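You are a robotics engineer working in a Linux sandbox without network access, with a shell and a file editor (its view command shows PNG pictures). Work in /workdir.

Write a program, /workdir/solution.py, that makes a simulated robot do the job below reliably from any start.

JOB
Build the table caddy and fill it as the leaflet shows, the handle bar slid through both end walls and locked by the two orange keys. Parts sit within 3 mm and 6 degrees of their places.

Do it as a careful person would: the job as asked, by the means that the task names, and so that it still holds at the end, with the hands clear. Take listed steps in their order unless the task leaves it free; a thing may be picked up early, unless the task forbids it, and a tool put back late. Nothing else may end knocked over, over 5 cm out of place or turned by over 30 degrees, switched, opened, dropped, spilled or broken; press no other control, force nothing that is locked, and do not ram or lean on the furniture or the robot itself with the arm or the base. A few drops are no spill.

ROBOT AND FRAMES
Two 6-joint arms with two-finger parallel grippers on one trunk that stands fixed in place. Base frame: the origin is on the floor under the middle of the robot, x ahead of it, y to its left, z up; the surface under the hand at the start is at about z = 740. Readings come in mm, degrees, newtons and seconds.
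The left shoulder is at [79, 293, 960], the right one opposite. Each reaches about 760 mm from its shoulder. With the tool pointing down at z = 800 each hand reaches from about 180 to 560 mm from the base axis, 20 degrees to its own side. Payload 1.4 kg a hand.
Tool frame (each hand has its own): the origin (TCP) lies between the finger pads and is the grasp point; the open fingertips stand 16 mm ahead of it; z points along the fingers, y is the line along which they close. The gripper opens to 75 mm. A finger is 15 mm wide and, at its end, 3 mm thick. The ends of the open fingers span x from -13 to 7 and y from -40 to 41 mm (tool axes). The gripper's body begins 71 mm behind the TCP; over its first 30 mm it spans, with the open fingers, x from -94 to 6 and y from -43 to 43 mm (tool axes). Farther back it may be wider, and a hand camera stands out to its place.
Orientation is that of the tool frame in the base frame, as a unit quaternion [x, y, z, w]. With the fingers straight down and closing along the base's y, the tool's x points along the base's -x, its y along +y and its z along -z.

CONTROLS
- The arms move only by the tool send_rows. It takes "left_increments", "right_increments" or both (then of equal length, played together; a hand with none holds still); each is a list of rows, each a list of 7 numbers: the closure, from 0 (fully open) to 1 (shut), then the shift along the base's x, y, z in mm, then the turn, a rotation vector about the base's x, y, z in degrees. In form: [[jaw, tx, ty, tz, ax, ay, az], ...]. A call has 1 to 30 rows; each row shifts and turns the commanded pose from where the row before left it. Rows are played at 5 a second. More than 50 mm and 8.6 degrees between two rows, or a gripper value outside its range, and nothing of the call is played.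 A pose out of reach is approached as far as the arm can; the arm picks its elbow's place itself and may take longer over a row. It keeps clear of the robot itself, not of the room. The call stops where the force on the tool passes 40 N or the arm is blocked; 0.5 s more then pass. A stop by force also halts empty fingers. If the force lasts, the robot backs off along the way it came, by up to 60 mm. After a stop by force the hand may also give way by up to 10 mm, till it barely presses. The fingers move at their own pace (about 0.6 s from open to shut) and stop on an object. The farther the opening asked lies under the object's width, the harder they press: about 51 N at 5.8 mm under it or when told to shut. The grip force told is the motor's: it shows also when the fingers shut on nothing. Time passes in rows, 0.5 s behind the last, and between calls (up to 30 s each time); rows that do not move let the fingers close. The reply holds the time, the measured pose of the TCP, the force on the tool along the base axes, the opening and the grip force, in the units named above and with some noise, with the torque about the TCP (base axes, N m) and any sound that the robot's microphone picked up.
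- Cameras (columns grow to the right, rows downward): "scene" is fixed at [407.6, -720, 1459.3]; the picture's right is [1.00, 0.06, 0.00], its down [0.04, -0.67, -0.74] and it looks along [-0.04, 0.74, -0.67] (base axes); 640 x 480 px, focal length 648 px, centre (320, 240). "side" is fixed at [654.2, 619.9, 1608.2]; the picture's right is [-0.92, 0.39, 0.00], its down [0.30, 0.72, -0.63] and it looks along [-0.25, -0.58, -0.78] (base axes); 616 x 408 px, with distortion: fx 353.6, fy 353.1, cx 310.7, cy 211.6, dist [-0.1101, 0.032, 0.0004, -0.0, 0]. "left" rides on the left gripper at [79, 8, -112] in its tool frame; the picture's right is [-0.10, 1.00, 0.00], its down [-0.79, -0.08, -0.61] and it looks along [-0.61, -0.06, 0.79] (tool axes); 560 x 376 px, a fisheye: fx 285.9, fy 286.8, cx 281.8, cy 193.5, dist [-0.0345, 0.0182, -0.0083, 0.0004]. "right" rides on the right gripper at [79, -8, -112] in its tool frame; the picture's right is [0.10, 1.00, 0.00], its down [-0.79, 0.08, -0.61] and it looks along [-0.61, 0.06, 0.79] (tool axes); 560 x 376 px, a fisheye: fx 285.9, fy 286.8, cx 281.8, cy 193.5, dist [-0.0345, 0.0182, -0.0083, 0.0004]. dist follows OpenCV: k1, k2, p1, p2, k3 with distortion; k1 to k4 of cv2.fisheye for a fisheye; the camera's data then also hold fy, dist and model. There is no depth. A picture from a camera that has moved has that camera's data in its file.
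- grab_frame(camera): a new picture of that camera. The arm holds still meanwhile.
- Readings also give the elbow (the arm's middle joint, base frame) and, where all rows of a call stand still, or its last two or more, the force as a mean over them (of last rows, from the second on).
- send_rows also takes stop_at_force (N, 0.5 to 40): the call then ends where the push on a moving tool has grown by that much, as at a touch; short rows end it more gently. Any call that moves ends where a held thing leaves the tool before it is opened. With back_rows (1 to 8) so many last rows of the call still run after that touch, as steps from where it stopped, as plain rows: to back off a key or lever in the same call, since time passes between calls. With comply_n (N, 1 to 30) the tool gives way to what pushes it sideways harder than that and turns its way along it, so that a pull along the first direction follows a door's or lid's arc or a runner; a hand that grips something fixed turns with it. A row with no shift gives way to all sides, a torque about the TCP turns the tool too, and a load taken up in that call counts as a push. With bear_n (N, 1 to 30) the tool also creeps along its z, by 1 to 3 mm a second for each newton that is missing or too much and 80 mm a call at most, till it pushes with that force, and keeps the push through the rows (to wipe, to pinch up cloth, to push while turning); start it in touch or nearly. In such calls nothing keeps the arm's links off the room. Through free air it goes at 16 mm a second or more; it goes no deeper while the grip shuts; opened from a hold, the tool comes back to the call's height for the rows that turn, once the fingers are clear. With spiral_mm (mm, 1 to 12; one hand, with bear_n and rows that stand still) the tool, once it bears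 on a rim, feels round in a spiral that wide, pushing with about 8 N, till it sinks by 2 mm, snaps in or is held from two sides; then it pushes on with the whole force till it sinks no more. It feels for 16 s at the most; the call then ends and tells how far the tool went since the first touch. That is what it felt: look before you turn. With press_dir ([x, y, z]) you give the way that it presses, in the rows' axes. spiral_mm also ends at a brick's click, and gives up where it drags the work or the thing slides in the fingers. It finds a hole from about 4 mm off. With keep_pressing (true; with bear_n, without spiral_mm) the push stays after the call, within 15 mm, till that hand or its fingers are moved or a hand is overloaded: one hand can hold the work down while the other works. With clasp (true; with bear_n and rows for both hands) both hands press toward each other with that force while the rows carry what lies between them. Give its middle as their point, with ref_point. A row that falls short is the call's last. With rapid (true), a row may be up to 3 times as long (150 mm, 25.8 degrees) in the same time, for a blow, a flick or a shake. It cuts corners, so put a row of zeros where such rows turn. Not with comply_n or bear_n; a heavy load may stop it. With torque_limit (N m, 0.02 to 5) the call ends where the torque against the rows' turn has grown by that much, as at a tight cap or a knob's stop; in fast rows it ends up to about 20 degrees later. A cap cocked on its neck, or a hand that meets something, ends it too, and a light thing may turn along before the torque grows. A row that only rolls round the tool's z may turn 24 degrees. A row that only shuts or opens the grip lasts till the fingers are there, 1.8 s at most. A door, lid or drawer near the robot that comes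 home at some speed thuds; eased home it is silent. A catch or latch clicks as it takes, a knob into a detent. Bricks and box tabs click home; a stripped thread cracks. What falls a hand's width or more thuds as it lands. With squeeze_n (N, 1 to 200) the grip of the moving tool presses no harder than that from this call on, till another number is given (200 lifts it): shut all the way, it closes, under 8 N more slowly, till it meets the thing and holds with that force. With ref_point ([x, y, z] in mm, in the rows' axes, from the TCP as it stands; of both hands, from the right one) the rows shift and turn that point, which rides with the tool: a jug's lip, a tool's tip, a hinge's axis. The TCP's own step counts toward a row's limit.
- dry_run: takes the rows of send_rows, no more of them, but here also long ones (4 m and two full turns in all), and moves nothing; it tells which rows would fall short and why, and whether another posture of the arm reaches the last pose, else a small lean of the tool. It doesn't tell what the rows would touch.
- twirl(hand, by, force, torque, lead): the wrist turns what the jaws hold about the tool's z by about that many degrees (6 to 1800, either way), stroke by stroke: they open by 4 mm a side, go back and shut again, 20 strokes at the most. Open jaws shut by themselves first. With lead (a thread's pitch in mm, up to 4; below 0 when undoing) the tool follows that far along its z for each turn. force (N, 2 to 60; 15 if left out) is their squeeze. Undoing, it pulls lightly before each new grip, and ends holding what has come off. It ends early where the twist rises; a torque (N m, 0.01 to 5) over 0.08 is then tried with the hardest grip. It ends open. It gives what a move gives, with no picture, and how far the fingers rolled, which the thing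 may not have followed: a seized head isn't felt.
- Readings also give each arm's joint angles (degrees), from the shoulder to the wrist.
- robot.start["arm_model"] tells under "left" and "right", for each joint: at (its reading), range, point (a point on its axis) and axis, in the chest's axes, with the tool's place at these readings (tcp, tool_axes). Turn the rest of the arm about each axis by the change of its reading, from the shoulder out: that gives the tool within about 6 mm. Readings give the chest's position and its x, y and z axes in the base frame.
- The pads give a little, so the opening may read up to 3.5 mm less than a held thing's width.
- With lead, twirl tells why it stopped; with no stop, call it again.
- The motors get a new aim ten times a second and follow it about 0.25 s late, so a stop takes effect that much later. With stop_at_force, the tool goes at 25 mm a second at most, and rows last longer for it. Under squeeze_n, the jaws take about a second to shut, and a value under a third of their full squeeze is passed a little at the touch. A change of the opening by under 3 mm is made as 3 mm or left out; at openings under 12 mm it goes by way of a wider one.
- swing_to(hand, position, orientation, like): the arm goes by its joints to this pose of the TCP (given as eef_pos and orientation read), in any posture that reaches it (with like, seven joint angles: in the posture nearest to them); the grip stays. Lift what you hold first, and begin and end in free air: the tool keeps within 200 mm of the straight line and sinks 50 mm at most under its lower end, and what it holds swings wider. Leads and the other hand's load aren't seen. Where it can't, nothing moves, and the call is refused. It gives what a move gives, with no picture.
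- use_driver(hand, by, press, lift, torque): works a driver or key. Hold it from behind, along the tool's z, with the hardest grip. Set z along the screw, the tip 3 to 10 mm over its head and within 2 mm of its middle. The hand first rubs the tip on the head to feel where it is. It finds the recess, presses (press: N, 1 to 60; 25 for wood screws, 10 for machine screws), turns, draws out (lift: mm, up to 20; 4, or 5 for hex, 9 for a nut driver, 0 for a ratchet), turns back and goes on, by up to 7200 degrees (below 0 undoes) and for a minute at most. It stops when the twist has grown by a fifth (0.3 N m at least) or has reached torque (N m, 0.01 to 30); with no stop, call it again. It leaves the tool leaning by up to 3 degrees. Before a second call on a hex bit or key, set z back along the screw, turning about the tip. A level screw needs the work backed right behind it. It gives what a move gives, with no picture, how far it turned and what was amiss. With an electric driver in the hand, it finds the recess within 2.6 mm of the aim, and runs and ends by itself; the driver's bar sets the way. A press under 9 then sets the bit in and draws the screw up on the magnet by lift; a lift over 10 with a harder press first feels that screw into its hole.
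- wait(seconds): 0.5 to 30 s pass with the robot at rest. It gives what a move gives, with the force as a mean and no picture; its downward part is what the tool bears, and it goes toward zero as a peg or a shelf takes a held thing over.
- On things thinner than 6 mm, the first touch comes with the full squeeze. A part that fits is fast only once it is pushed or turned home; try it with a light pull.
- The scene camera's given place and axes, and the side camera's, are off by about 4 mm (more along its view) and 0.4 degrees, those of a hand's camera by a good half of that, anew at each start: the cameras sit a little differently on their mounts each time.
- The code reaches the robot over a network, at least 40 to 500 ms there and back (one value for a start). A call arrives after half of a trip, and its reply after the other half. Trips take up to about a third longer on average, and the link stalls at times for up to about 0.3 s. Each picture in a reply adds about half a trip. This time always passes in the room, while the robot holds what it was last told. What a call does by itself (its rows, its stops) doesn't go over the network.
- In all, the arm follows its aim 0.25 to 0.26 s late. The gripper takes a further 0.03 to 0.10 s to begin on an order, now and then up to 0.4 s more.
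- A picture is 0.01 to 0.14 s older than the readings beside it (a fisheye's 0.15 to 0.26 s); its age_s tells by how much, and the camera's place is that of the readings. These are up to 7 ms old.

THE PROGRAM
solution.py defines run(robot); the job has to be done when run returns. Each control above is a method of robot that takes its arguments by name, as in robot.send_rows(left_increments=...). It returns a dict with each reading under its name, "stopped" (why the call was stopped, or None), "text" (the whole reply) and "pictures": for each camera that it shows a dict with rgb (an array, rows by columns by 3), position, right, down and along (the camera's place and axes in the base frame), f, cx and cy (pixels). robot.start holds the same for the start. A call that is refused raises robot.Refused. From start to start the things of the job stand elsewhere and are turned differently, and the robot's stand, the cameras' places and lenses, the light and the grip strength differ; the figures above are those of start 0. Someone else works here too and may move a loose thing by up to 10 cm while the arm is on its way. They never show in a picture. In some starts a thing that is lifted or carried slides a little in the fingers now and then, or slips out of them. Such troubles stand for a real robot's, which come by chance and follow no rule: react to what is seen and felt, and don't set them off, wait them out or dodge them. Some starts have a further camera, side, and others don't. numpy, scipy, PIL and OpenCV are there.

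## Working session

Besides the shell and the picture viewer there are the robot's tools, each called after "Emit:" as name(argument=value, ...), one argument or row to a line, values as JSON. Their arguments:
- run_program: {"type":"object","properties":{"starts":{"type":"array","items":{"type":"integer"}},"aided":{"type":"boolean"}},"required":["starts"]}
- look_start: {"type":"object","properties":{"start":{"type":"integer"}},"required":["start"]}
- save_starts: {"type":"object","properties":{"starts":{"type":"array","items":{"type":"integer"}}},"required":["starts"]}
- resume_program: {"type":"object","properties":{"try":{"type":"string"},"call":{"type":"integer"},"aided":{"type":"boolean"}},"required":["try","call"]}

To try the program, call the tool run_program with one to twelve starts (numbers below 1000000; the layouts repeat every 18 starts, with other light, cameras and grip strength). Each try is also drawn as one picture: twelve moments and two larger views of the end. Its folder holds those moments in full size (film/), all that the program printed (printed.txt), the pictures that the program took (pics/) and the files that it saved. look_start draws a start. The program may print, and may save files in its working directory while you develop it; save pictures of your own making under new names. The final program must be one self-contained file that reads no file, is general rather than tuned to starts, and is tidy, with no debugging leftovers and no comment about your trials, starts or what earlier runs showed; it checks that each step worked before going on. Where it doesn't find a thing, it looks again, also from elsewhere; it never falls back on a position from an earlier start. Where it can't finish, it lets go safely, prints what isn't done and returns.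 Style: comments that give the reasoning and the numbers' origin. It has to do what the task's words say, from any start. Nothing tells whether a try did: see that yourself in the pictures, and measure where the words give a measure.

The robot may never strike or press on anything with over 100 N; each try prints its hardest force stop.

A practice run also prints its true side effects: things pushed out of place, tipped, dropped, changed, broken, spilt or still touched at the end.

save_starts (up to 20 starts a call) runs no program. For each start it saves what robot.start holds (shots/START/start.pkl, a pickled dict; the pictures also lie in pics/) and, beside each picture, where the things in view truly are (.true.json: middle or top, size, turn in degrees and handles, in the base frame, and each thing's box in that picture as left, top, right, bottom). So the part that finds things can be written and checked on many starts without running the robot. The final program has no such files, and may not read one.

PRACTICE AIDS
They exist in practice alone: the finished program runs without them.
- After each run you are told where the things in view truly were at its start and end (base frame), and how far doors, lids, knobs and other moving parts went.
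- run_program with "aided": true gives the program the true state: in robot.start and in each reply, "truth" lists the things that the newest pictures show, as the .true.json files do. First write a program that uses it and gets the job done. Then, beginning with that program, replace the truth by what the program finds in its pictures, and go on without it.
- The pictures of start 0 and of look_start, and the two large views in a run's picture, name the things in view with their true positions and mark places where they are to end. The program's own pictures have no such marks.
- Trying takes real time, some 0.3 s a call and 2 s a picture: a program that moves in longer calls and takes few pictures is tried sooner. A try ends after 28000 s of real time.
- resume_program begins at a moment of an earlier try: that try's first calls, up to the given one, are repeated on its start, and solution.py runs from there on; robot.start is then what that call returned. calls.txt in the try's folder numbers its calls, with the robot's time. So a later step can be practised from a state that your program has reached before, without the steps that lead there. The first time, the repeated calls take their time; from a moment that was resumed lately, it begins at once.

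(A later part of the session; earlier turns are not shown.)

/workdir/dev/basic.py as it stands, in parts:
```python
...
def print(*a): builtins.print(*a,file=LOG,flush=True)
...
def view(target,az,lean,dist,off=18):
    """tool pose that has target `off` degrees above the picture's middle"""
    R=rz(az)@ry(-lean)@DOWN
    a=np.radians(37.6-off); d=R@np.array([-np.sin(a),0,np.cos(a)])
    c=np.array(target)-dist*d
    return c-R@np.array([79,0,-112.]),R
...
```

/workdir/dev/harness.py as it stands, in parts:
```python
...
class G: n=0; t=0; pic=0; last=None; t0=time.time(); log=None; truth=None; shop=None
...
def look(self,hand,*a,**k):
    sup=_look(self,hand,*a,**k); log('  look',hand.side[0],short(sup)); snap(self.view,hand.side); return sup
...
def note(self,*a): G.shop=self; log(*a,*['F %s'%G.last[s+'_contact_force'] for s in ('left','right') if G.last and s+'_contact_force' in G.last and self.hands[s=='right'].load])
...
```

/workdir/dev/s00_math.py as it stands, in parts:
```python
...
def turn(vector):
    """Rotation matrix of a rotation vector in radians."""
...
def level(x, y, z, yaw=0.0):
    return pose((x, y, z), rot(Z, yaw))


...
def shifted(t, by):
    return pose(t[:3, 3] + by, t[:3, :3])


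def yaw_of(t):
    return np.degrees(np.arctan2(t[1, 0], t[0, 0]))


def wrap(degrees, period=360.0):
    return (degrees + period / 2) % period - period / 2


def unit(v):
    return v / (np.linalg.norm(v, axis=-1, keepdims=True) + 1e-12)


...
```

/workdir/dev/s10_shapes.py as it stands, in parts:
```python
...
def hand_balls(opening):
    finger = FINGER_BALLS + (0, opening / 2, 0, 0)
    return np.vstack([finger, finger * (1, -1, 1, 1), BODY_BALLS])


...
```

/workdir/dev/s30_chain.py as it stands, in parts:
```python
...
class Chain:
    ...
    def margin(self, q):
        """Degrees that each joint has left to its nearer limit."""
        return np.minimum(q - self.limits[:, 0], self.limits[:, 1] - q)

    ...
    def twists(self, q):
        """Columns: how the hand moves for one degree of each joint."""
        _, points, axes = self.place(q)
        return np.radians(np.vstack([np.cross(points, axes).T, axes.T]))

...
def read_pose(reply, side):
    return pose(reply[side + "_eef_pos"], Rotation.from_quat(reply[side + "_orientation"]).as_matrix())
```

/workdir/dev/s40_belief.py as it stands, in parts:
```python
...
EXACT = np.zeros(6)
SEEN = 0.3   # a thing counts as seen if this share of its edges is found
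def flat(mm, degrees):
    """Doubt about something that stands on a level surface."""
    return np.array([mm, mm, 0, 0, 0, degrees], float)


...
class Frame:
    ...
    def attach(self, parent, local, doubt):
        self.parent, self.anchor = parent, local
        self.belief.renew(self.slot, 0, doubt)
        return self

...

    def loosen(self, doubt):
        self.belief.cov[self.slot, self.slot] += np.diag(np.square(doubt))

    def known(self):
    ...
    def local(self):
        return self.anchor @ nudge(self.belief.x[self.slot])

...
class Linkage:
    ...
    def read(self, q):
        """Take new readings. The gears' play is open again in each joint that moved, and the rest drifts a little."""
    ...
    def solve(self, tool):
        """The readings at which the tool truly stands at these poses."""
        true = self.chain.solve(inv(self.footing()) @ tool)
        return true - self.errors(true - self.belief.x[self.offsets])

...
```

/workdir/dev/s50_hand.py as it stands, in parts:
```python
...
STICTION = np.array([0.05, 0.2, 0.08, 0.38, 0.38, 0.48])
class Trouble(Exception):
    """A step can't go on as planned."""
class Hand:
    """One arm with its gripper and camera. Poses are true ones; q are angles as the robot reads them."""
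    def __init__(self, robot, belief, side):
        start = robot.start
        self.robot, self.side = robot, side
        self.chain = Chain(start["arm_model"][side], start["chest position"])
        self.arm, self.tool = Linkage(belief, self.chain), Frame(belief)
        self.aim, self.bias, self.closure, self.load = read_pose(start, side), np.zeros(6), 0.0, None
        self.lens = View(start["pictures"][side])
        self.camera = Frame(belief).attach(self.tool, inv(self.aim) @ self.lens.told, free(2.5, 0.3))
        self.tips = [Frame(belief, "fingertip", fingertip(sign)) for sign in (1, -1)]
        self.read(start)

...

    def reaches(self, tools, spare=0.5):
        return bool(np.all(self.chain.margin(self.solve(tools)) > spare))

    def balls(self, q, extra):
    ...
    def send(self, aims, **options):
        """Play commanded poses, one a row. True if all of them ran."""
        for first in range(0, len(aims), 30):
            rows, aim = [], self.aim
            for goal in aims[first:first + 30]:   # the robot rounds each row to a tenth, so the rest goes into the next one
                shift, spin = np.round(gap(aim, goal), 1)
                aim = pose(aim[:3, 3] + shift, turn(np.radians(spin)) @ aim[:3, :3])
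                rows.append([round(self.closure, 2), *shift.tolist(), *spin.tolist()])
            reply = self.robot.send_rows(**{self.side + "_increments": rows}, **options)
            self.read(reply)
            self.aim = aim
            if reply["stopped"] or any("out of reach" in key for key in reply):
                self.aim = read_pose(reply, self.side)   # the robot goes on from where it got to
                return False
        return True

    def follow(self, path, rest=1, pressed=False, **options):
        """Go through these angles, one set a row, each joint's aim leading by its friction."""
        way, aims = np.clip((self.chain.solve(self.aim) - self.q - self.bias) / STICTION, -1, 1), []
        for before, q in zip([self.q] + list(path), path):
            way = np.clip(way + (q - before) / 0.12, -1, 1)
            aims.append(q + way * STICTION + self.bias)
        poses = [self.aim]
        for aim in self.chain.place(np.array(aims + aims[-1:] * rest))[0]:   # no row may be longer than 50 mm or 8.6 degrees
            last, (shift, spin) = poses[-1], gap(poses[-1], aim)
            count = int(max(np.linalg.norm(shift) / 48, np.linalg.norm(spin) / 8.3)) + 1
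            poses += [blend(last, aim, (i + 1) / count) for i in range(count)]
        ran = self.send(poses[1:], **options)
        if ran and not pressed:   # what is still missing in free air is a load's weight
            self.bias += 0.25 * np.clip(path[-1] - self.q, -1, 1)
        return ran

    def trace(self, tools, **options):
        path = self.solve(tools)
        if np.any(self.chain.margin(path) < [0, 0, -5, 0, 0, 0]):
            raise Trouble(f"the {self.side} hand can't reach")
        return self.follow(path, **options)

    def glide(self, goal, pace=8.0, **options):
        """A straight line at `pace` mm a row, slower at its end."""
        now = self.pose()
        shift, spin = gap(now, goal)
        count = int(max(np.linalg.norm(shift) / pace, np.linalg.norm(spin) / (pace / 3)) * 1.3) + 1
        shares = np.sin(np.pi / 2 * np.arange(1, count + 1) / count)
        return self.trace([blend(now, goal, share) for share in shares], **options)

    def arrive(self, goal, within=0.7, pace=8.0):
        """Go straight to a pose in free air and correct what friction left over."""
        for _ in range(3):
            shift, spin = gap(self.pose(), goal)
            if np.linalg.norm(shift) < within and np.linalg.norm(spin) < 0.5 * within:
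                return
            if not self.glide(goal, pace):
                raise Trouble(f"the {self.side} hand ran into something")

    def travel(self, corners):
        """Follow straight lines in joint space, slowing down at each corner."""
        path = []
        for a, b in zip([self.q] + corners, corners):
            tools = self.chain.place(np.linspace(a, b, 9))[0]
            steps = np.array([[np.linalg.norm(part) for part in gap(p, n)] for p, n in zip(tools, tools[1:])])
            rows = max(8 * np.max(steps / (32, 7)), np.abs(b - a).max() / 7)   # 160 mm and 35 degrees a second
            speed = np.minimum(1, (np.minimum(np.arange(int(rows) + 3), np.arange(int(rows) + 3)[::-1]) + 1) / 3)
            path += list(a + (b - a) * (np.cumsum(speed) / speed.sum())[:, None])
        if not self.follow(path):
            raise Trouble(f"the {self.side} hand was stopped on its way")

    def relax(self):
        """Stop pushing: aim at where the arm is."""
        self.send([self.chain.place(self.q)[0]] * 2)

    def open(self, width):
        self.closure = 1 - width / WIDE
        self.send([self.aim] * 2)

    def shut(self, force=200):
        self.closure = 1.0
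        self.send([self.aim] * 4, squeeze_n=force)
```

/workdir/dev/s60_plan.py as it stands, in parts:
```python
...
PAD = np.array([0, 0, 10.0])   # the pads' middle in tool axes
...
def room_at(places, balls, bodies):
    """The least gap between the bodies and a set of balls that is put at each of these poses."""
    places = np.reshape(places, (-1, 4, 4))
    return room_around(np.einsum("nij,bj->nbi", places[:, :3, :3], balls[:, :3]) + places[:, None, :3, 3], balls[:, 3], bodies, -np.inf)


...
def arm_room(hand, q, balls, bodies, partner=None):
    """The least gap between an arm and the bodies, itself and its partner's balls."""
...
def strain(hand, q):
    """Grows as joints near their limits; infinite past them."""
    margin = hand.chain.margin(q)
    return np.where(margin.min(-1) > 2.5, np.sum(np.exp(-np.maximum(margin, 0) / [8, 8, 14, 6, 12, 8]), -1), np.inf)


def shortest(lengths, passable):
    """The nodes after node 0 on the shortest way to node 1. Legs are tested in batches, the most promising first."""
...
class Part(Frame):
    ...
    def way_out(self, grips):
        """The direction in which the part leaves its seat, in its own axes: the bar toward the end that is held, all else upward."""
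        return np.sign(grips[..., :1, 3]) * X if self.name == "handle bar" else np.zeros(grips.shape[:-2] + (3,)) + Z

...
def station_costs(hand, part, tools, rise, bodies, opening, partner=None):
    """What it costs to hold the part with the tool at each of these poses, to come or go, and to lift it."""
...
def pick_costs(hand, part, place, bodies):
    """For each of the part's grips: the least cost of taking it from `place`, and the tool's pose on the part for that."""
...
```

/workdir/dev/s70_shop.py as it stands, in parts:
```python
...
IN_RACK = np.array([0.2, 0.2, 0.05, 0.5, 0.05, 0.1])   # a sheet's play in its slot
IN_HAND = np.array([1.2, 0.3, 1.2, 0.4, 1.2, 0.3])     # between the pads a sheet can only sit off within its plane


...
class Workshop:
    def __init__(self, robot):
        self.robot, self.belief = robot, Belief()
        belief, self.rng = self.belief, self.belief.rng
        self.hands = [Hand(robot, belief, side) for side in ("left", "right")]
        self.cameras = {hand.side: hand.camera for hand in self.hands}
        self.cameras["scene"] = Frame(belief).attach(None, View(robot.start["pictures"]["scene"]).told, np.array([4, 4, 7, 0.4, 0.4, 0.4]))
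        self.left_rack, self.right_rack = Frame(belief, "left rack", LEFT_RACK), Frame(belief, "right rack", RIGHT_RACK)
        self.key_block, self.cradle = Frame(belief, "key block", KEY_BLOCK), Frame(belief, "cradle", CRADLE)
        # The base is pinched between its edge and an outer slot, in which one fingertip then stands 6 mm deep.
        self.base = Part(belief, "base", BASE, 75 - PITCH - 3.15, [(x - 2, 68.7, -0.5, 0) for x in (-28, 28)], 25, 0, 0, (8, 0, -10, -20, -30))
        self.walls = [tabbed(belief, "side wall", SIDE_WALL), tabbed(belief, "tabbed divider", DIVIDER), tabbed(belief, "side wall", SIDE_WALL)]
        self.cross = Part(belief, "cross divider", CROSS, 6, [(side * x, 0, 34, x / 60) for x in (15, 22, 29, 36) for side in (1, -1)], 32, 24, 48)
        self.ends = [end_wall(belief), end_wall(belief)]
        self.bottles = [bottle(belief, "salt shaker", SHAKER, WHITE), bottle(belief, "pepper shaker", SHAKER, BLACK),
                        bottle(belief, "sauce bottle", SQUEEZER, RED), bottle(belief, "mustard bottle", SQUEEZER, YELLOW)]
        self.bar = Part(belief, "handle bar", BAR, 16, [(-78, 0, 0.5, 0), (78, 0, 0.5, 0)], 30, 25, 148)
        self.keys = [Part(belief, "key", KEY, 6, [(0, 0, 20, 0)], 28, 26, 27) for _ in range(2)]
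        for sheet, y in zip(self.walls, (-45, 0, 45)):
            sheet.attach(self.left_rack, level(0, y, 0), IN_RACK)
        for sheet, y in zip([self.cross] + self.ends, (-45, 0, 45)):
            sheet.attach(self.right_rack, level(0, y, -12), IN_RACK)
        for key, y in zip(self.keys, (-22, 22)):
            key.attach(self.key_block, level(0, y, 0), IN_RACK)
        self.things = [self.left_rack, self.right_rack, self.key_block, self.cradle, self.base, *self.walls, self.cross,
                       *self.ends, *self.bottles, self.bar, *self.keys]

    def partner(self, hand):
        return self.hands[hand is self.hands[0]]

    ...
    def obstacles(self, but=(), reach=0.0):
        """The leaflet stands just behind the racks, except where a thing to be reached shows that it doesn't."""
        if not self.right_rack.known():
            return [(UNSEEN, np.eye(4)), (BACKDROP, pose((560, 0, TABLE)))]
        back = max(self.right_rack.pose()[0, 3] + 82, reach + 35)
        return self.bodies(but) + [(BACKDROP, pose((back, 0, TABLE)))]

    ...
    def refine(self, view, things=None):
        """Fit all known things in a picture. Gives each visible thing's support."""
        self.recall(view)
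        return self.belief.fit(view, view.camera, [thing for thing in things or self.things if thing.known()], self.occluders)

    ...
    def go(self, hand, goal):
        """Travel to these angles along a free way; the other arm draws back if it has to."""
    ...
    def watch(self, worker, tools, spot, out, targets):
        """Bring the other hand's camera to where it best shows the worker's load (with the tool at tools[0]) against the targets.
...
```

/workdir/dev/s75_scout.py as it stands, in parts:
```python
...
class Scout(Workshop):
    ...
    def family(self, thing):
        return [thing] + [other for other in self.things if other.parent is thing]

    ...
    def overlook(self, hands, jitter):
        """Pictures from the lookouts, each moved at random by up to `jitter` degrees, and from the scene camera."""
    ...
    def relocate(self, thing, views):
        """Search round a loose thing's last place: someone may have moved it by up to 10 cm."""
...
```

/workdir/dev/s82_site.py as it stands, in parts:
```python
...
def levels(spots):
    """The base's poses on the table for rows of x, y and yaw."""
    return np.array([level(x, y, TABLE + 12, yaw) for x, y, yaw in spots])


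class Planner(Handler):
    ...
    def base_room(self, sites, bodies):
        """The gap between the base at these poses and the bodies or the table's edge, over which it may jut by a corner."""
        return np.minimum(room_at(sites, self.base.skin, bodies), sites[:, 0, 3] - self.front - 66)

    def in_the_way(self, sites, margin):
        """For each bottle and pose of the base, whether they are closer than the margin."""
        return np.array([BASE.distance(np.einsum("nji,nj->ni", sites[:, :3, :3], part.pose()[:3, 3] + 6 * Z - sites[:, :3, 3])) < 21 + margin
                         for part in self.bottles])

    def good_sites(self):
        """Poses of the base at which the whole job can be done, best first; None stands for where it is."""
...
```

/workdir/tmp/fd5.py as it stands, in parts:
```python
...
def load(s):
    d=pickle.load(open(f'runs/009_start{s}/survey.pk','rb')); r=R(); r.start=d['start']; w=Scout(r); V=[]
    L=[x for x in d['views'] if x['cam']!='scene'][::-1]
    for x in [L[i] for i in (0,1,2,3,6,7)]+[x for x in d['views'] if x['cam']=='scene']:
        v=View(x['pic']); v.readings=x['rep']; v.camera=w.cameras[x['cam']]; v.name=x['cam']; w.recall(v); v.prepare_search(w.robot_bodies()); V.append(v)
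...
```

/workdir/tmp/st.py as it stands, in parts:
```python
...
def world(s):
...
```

```bash
cd /workdir; export OMP_NUM_THREADS=1; python - <<'E'
s=open('dev/s40_belief.py').read()
s=s.replace('''    def loosen(self, doubt):
        self.belief.cov[self.slot, self.slot] += np.diag(np.square(doubt))
''','''    def loosen(self, doubt, about=None):
        """Add doubt, along the frame's own axes or those of another pose."""
        spread = np.diag(doubt) if about is None else np.linalg.solve(twists(self.pose()), twists(about)) * doubt
        self.belief.cov[self.slot, self.slot] += spread @ spread.T
''')
open('dev/s40_belief.py','w').write(s)

s=open('dev/s50_hand.py').read()
s=s.replace('''        self.aim, self.bias, self.closure, self.load = read_pose(start, side), np.zeros(6), 0.0, None
''','''        self.aim, self.closure, self.load = read_pose(start, side), 0.0, None
        self.bias, self.stiction = np.zeros(6), STICTION.copy()
''')
s=s.replace("self.q - self.bias) / STICTION, -1, 1)","self.q - self.bias) / self.stiction, -1, 1)").replace("q + way * STICTION + self.bias","q + way * self.stiction + self.bias")
s=s.replace('''        if ran and not pressed:   # what is still missing in free air is a load's weight
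            self.bias += 0.25 * np.clip(path[-1] - self.q, -1, 1)
''','''        miss = path[-1] - self.q
        self.trail(way, miss, pressed, ran)
        if ran and not pressed:   # what is still missing in free air is friction, or a load's weight
            self.stiction = np.clip(self.stiction + 0.08 * way * np.clip(miss, -0.5, 0.5), 0.03, 3 * STICTION + 0.2)
            self.bias = np.clip(self.bias + 0.2 * np.clip(miss, -0.6, 0.6), -1.2, 1.2)
''')
a=s.index('    def arrive('); b=s.index('    def travel')
s=s[:a]+'''    def arrive(self, goal, within=1.0, pace=8.0):
        """Go straight to a pose in free air and correct what friction left over."""
        for attempt in range(3):
            shift, spin = gap(self.pose(), goal)
            if np.linalg.norm(shift) < within and np.linalg.norm(spin) < 0.5 * within:
                return
            # after a correction friction never leaves so much
            if (attempt > 1 and np.linalg.norm(shift) > 4) or not self.glide(goal, pace):
                raise Trouble(f"the {self.side} hand ran into something")

'''+s[b:]
open('dev/s50_hand.py','w').write(s)

s=open('dev/harness.py').read()
s+='''
def trail(self,way,miss,pressed,ran):
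    with open('moves.txt','a') as f: print(G.n,self.side[0],int(pressed),int(ran),int(self.load is not None),*np.round(np.r_[way,miss,self.bias,self.stiction,self.q],3),file=f)
Hand.trail=trail
'''
open('dev/harness.py','w').write(s)
E
cat > dev/s80_hold.py <<'E'
from s75_scout import *

# ---------------------------------------------------------------- taking and carrying

IN_HAND = np.array([1.2, 0.3, 1.2, 0.4, 1.2, 0.3])   # between the pads a part can only sit off within their plane
NUDGED = flat(0.5, 0.3)                              # how far a touch may shift the caddy


def squared(part, grip):
    """The pads press a part flat between them: the nearest grip for which that holds."""
    closing = unit(grip[:3, 1] * ((1, 1, 0) if part.round else (0, 1, 0)))
    r, pad = turn(np.cross(grip[:3, 1], closing)) @ grip[:3, :3], put(grip, PAD)
    return pose(pad - (pad @ closing) * closing - r @ PAD, r)


class Seat:
    """Where a part belongs: a pose in the axes of its host, or of the room."""

    def __init__(self, host, local):
        self.host, self.local = host, local

    def pose(self):
        return self.local if self.host is None else self.host.pose() @ self.local

    def offset(self, part):
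        """How far a part is from the seat, along and about the seat's axes."""
        return np.concatenate(gap(np.eye(4), inv(self.pose()) @ part.pose()))

    def tool(self, part, shift):
        """The tool's pose that holds the part this far from the seat."""
        return self.pose() @ pose(shift) @ inv(part.local())


class Handler(Scout):
    def holder(self, part):
        return next((hand for hand in self.hands if hand.load is part), None)

    def seat_costs(self, hand, part, seat, grips):
        return seat_costs(hand, part, seat, grips, self.obstacles([part], seat[0, 3] + 100))

    def choose(self, part, seat):
        """The hand and the tool's pose on the part that suit both taking and seating it."""
        options = []
        for hand in self.hands:
            costs, tools = pick_costs(hand, part, part.pose(), self.obstacles([part], part.pose()[0, 3]))
            fit = np.flatnonzero(np.isfinite(costs))
            if len(fit):
                costs[fit] += self.seat_costs(hand, part, seat, part.grips[fit]).min(1)
            options.append((costs.min(), hand, tools[costs.argmin()]))
        cost, hand, grip = min(options, key=lambda option: option[0])
        if not np.isfinite(cost):
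            raise Trouble(f"no way to hold the {part.name}")
        return hand, grip

    def reach_for(self, hand, part, grip):
        """Bring the open fingers to a part, just clear of it. False if it turns out to be elsewhere."""
        place, tilt = part.pose(), np.degrees(np.arcsin(abs(grip[1, 2]))) if len(part.tilts) > 1 else 0
        self.note(part.name, hand.side, grip[:3, 3], grip[:3, 2])
        hand.open(part.opening + tilt / 2)
        self.go(hand, hand.solve(place @ grip @ pose((0, 0, -part.standoff))))
        if self.look(hand).get(part, 1) < SEEN and not self.recover(hand, part):
            raise Trouble(f"the {part.name} isn't where it was")
        return np.linalg.norm(gap(place, part.pose())[0]) < 12

    def recover(self, hand, part):
        """A part that doesn't show where it should may lean in its rack; a loose one is looked for from farther off."""
        if self.refit(self.view, part, 0, ((1, 0.5, 0.5, 2, 0.5, 0.5), (4, 1, 2, 4, 3, 1)) if part.parent else [flat(5, 3)]) >= SEEN:
            return True
        return part.parent is None and any(self.relocate(part, self.overlook([hand], jitter)) for jitter in (0, 15))

    def refit(self, view, thing, support, doubts, about=None):
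        """Fit a thing again with more and more doubt; a fit is kept only if it is clearly better. Gives the support."""
        for doubt in doubts:
            if support < 0.55:
                before = self.belief.x.copy(), self.belief.cov.copy()
                thing.loosen(doubt, about)
                again = self.refine(view, self.family(thing)).get(thing, 0)
                self.note("   refit", thing.name, round(support, 2), round(again, 2))
                if again > max(support + 0.15, SEEN):
                    support = again
                else:
                    self.belief.x, self.belief.cov = before
        return support

    def grasp(self, part, seat):
        """Close a hand on a part where it stands. Gives the hand."""
        for _ in range(4):
            hand, grip = self.choose(part, seat.pose())
            if self.reach_for(hand, part, grip):
                break
        else:
            raise Trouble(f"the {part.name} doesn't stay in one place")
        hand.arrive(part.pose() @ grip @ pose((0, 0, -part.standoff)), 2.0)
        hand.glide(part.pose() @ grip)
        place = part.pose()
        self.look(hand)
        if np.linalg.norm(gap(place, part.pose())[0]) > 8:
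            raise Trouble(f"the {part.name} was moved")
        hand.arrive(part.pose() @ grip)
        grip = squared(part, inv(part.pose()) @ hand.pose())
        hand.shut(part.force)
        self.note("   shut", hand.opening)
        if not hand.holds(part):
            raise Trouble(f"missed the {part.name}")
        if part.round:
            grip = level(0, 0, 0, 90 - np.degrees(np.arctan2(grip[1, 1], grip[0, 1]))) @ grip
        hand.load, part.home = part, (part.parent, part.local())
        part.attach(hand.tool, inv(grip), EXACT).loosen(IN_HAND, hand.pose() @ pose(PAD))
        return hand

    def fetch(self, part, seat):
        """Have a part in hand, just before its seat. Gives the hand, the seat turned the best way, and the way out of it."""
        hand = self.holder(part)
        if hand is None:
            hand = self.grasp(part, seat)
            hand.glide(shifted(hand.pose(), part.lift * Z), 4, pressed=True)
        grip = inv(part.local())
        costs = self.seat_costs(hand, part, seat.pose(), grip[None])[0]
        if not np.isfinite(costs.min()):
            raise Trouble(f"can't reach the {part.name}'s place")
        seat, out = Seat(seat.host, seat.local @ part.turns[costs.argmin()]), part.way_out(grip)
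        self.go(hand, hand.solve(seat.tool(part, (part.entry + 12) * out)))
        return hand, seat, out

    def observe(self, hand, seat, out, far, spot=(0, 0, 0)):
        """Bring the other camera up to watch the load go in from this far; spot: where it has to fit, in the seat's axes."""
        part, place = hand.load, seat.pose()
        tools = [seat.tool(part, share * far * out) for share in (1, 0.5, 0)]
        tools = np.array(tools + [tools[-1] @ pose((0, 0, -part.standoff))])
        self.watch(hand, tools, put(place, spot), place[:3, :3] @ out, self.family(self.base))

    def inspect(self, hand):
        """Look at the load from both hands. It may have slid in the fingers since the last time."""
        part, pads = hand.load, hand.pose() @ pose(PAD)
        part.loosen(IN_HAND * (0.6, 0.2, 0.6, 0.2, 0.6, 0.2), pads)
        before = part.local()
        for one in (self.partner(hand), hand):
            support = self.look(one).get(part, 1)
            if self.view.shown.get(part, 0) > 20:
                self.refit(self.view, part, support, [IN_HAND * (size, 1, size, 1, size, 1) for size in (3, 8)], pads)
        slid = np.concatenate(gap(inv(before) @ pose(PAD), inv(part.local()) @ pose(PAD)))
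        if np.abs(slid).max() > 1.5:
            self.note("   SLID", slid)

    def release(self, hand, host, local, doubt):
        """Let go of the load, which is taken to stand at this pose, and draw the fingers back."""
        part = hand.load
        hand.relax()
        hand.load = None
        hand.open(part.width + 8)
        part.attach(host, local, doubt)
        hand.glide(hand.pose() @ pose((0, 0, -part.standoff)), 6)
        self.base.loosen(NUDGED)
E
python - <<'E'
s=open('/workdir/dev/s70_shop.py').read()
s=s.replace("IN_HAND = np.array([1.2, 0.3, 1.2, 0.4, 1.2, 0.3])     # between the pads a sheet can only sit off within its plane\n","")
open('/workdir/dev/s70_shop.py','w').write(s)
s=open('/workdir/dev/s50_hand.py').read()
s=s.replace('''    def reaches(self, tools, spare=0.5):
        return bool(np.all(self.chain.margin(self.solve(tools)) > spare))
''','''    def holds(self, part):
        """The pads give, so the opening reads up to 3.5 mm less than the part's width."""
        return -4.5 < self.opening - part.width < 1.5
''')
s=s.replace('''            self.aim = aim
            if reply["stopped"] or any("out of reach" in key for key in reply):
                self.aim = read_pose(reply, self.side)   # the robot goes on from where it got to
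                return False
''','''            ran = not reply["stopped"] and not any("out of reach" in key for key in reply)
            self.aim = aim if ran else read_pose(reply, self.side)   # the robot goes on from where it got to
            if self.load is not None and not self.holds(self.load):
                raise Trouble(f"the {self.load.name} slipped out of the fingers")
            if not ran:
                return False
''')
open('/workdir/dev/s50_hand.py','w').write(s)
E
cat >> dev/s82_site.py <<'E'

    def plan_slide(self, hand, grip, goal, bodies):
        """Poses, a row apart, through which this grip can drag the base to the goal (x, y, yaw)."""
        here, balls = self.base.pose(), hand_balls(self.base.width)
        start = np.r_[here[:2, 3], yaw_of(here)]
        scale, end_room = np.array([1, 1, 1.6]), self.base_room(levels([start, goal]), bodies)   # a corner moves 1.6 mm a degree

        def free_of_all(spots):
            sites = levels(spots)
            away = np.linalg.norm((spots[:, None] - [start, goal]) * scale, axis=2)
            free = self.base_room(sites, bodies) > np.minimum(9, (end_room - 0.7 + 0.06 * np.maximum(away - 40, 0)).min(1))
            q = hand.solve(sites @ grip)
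            return free & np.isfinite(strain(hand, q)) & (arm_room(hand, q, balls, bodies) > 2)

        for count in (0, 250):
            nodes = start + self.rng.random((count, 1)) * (goal - start) + self.rng.normal(0, (35, 35, 20), (count, 3))
            nodes = np.vstack([start, goal, nodes[free_of_all(nodes)] if count else nodes])
            lengths = np.linalg.norm((nodes[:, None] - nodes) * scale, axis=2)

            def passable(first, second):
                legs = [np.linspace(nodes[i], nodes[j], int(lengths[i, j] / 7) + 3) for i, j in zip(first, second)]
                return np.logical_and.reduceat(free_of_all(np.vstack(legs)), np.cumsum([0] + [len(leg) for leg in legs[:-1]]))

            way = shortest(lengths + 20, passable)
            if way:
                return levels(np.vstack([np.linspace(nodes[i], nodes[j], int(lengths[i, j] / 7) + 3) for i, j in zip([0] + way, way)]))
        return None

    def plan_move(self, site):
        """The hand, its grip on the base and the base's way to the site; round the bottles, if that can be done."""
        base, here = self.base, self.base.pose()
        grips, own = (base.turns[:, None] @ base.grips).reshape(-1, 4, 4), np.tile(base.grip_costs, 2)
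        grips, own = np.concatenate([grips, grips @ pose(r=rot(Z, 180))]), np.r_[own, own + np.tile(4 * base.grip_costs, 2)]
        nearest = wrap(yaw_of(site) - yaw_of(here), 180)
        blocking = [part for part, hit in zip(self.bottles, self.in_the_way(site[None], 25)[:, 0]) if hit]
        for gone in (blocking, self.bottles):
            bodies, options = self.obstacles([base] + gone, here[0, 3] + 110), []
            for spin in (nearest, nearest - 180 * np.sign(nearest)):
                goal = np.r_[site[:2, 3], yaw_of(here) + spin]
                for hand in self.hands:
                    costs = station_costs(hand, base, levels([goal, np.r_[here[:2, 3], yaw_of(here)]])[:, None] @ grips, 0, bodies, base.opening)
                    options += [(cost, hand, grip, goal) for cost, grip in zip(costs.sum(0) + own + abs(spin) / 90, grips) if np.isfinite(cost)]
            for _, hand, grip, goal in sorted(options, key=lambda option: option[0])[:4]:
                way = self.plan_slide(hand, grip, goal, bodies)
                if way is not None:
                    return hand, grip, way
        return None

    def spare_seats(self, part, busy):
        """Free places on the table for a part, nearest first; busy: poses of the base that have to stay clear."""
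        spots = AREA[::4, ::4].reshape(-1, 2)
        middle = (self.left_rack.pose()[:2, 3] + self.right_rack.pose()[:2, 3]) / 2
        spots = spots[(spots[:, 0] > self.front + 40) & (spots[:, 0] < middle[0] + 50) & (np.abs(spots[:, 1] - middle[1]) < 330)]
        corners = put(part.shape.axes, part.shape.corners)
        places = np.array([level(x, y, TABLE - corners[:, 2].min()) for x, y in spots])
        room = np.minimum(room_at(places, part.skin, self.bodies([part])), room_at(places, part.skin, [(BASE, site) for site in busy]) - 10)
        costs = np.linalg.norm(spots - part.pose()[:2, 3], axis=1) - np.minimum(np.linalg.norm(spots - busy[-1][:2, 3], axis=1), 220) * 2 - 4 * room
        return [Seat(None, places[i]) for i in np.argsort(costs) if room[i] > 30][:60:6]

    def set_aside(self, part, busy):
        """Stand a part on a free place on the table."""
        for seat in self.spare_seats(part, busy):
            try:
                if self.holder(part) is None:
                    self.choose(part, seat.pose())
                elif not np.isfinite(self.seat_costs(self.holder(part), part, seat.pose(), inv(part.local())[None]).min()):
                    continue
            except Trouble:
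                continue
            hand, seat, _ = self.fetch(part, seat)
            hand.glide(seat.tool(part, 8 * Z))
            self.look(hand)
            hand.glide(seat.tool(part, -3 * Z), 2, pressed=True)
            return self.release(hand, None, seat.local @ pose(seat.offset(part)[:3] * (1, 1, 0)), flat(1.5, 0))
        raise Trouble(f"no free place for the {part.name}")

    def drag_base(self, hand, grip, way):
        base = self.base
        for _ in range(8):
            hand.arrive(base.pose() @ pose(10 * Z) @ grip)
            self.look(hand)
            hand.arrive(base.pose() @ pose(10 * Z) @ grip, 0.8)
            hand.glide(base.pose() @ pose(-0.7 * Z) @ grip, 3, pressed=True)
            base.loosen(NUDGED)
            self.note("pinch", gap(grip, inv(base.pose()) @ hand.pose()))
            if gap(grip, inv(base.pose()) @ hand.pose())[0][2] < 2.5:
                break
        else:
            raise Trouble("can't get a finger into the base's slot")
        held = inv(base.pose()) @ hand.pose()
        held = shifted(grip, (held[:3, 3] - grip[:3, 3]) * (1, 0, 1) - 1.6 * np.sign(grip[1, 3]) * Y)   # the fingers draw the web between them
        hand.shut()
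        self.note("   shut", hand.opening)
        if hand.holds(base):
            hand.trace(way @ held, pressed=True)
            self.note("   dragged", hand.opening)
        place = hand.pose() @ inv(held)
        hand.relax()
        hand.open(base.width + 2)
        base.attach(None, level(*place[:2, 3], TABLE + 12, yaw_of(place)), flat(3, 3))
        hand.glide(shifted(hand.pose(), 35 * Z), 4)
        if self.look(hand).get(base, 1) < SEEN and not self.recover(hand, base):
            raise Trouble("the base isn't where it was put")

    def place_base(self):
        """Drag the base to where both arms can work on it, unless it lies at such a place. True if it was there."""
        for site in self.good_sites():
            if site is None:
                return True
            move = self.plan_move(site)
            if move is None:
                continue
            hand, grip, way = move
            self.note("move base", hand.side, grip[:3, 3], grip[:3, 0], way[-1][:2, 3], yaw_of(way[-1]), len(way))
            swept = hand.solve(way[::3] @ grip)
            for part, near, nearer in zip(self.bottles, self.in_the_way(way[-1:], 25), self.in_the_way(way, 4)):
                if near.any() or nearer.any() or arm_room(hand, swept, hand_balls(self.base.opening), [(part.shape, part.pose())]).min() < 2:
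                    self.set_aside(part, list(way[::-5][::-1]))
            if self.reach_for(hand, self.base, grip):
                self.drag_base(hand, grip, way)
            return False
        raise Trouble("no place on the table suits the job")
E
python - <<'E'
s=open('/workdir/dev/s70_shop.py').read()
s=s.replace('''(8, 0, -10, -20, -30))
''','''(8, 0, -10, -20, -30))
        self.base.opening = 22
''')
open('/workdir/dev/s70_shop.py','w').write(s)
E
cat > tmp/st2.py <<'E'
from st import *
Workshop.note=lambda self,*a: 0
for s in map(int,sys.argv[1:]):
    w=world(s); t0=time.time(); o=[]
    for i,site in enumerate(w.good_sites()):
        if site is None: o.append('stay'); break
        m=w.plan_move(site)
        if m is None: o.append('none'); continue
        h,g,way=m; o.append('%s g%s z%s -> %s %d n%d'%(h.side,g[:2,3],g[:3,2],way[-1][:2,3],yaw_of(way[-1]),len(way)))
        sw=h.solve(way[::3]@g)
        for p,a,b in zip(w.bottles,w.in_the_way(way[-1:],25),w.in_the_way(way,4)):
            if a.any() or b.any() or arm_room(h,sw,hand_balls(22),[(p.shape,p.pose())]).min()<2:
                S=w.spare_seats(p,list(way[::-5][::-1])); o.append('park %s %s -> %s (%d)'%(p.name,p.pose()[:2,3],S[0].local[:2,3] if S else None,len(S)))
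        break
    print(s,'%.0fs'%(time.time()-t0),w.base.pose()[:2,3],round(yaw_of(w.base.pose())),' | '.join(o),flush=True)
E
(python tmp/st2.py 0 1 2 3 4 5 6 7 8 > tmp/o1.txt 2>&1 &  python tmp/st2.py 9 10 11 12 13 14 15 16 17 > tmp/o2.txt 2>&1; wait); cat tmp/o1.txt tmp/o2.txt
```

```text
0 4s [450.  62.] 137 left g[ 30.  -68.7] z[ 0.  0. -1.] -> [406.  56.] 105 n12
1 6s [362. -34.] -75 right g[ 30.  -68.7] z[ 0.  0. -1.] -> [326.  20.] -105 n14
2 4s [353.  31.] 130 left g[26.  68.7] z[ 0.  0. -1.] -> [326.  38.] -149 n25
3 3s [480. 111.] -34 left g[-26.  -68.7] z[ 0.  0. -1.] -> [394. 110.] -59 n19
4 5s [339.   6.] 180 left g[ 30.  -68.7] z[ 0.  0. -1.] -> [280.   2.] 135 n20
5 4s [488.  89.] 88 left g[26.  68.7] z[ 0.  0. -1.] -> [388.  92.] 119 n19 | park sauce bottle [323.  79.] -> [240. -74.] (10)
6 6s [347. -86.] 24 right g[-30.   68.7] z[ 0.  0. -1.] -> [326. -34.] 75 n17 | park salt shaker [371.  67.] -> [380. 178.] (10)
7 4s [470.  97.] 106 stay
8 4s [330.  71.] 79 left g[ 30.  -68.7] z[ 0.  0. -1.] -> [280. 110.] 0 n27
9 5s [610. 126.] 176 left g[-21.  -68.7] z[-0.5   0.   -0.87] -> [362. 110.] 119 n46 | park salt shaker [379. 106.] -> [296. 318.] (10) | park mustard bottle [375. 263.] -> [352. 332.] (10)
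10 4s [297. 120.] 24 stay
11 5s [536.  42.] -117 left g[-26.  -68.7] z[ 0.  0. -1.] -> [326.  38.] -150 n44 | park pepper shaker [331.   7.] -> [ 296. -186.] (10)
12 4s [493. 153.] -16 left g[-30.   68.7] z[ 0.  0. -1.] -> [326. 164.] -14 n26
13 7s [450.  30.] 6 right g[-26.  -68.7] z[ 0.  0. -1.] -> [376.  20.] 75 n22
14 4s [297. 129.] -124 left g[-30.   68.7] z[ 0.  0. -1.] -> [280. -34.] -45 n32
15 4s [476. 126.] 90 left g[26.  68.7] z[ 0.  0. -1.] -> [416. 110.] 135 n19
16 5s [370.  70.] -174 left g[26.  68.7] z[ 0.  0. -1.] -> [280.  92.] -165 n23
17 3s [442.  91.] 120 left g[26.  68.7] z[ 0.  0. -1.] -> [394. 110.] 120 n10
```

```bash
cd /workdir && wc -l dev/*.py && ls runs tmp
```

```text
    39 dev/basic.py
    31 dev/cam.py
    65 dev/harness.py
    41 dev/kin.py
    92 dev/s00_math.py
   254 dev/s10_shapes.py
   219 dev/s20_view.py
    97 dev/s25_find.py
    91 dev/s30_chain.py
   224 dev/s40_belief.py
   139 dev/s50_hand.py
   188 dev/s60_plan.py
   170 dev/s70_shop.py
   139 dev/s75_scout.py
   153 dev/s80_hold.py
   205 dev/s82_site.py
   127 dev/s85_build.py
    31 dev/tools.py
  2305 total
runs:
002_start17
003_start0
004_start4
005_start4
006_start4
007_start0
007_start4
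007_start5
008_start4
008_start5
009_start0
009_start1
009_start2
009_start3
009_start4
009_start5
009_start6
009_start7
009_start8
010_start4
011_start4
012_start4
013_start4
014_start4
015_start4
015_start5
016_start4
017_start4
018_start4
019_start16
019_start4
020_start4
021_start4
022_start4
023_start4

tmp:
__pycache__
a.png
b.png
body.py
bp.py
cal.pk
cal1.py
cal2.py
cal3.py
ctl.py
dbg.py
ek.py
ek2.py
ek3.py
f1.py
f2.py
fd.py
fd2.py
fd3.py
fd4.py
fd5.py
fd6.py
fing.pk
fing.py
fing2.py
fr.py
g1.py
geo.pkl
geo.py
lay.py
leaf.py
m.py
mont.py
o1
o1.txt
o2
o2.txt
pk.py
pl.py
scenes0.png
scenes1.png
st.py
st2.py
sv.py
sv2.py
t1.py
truth.py
```

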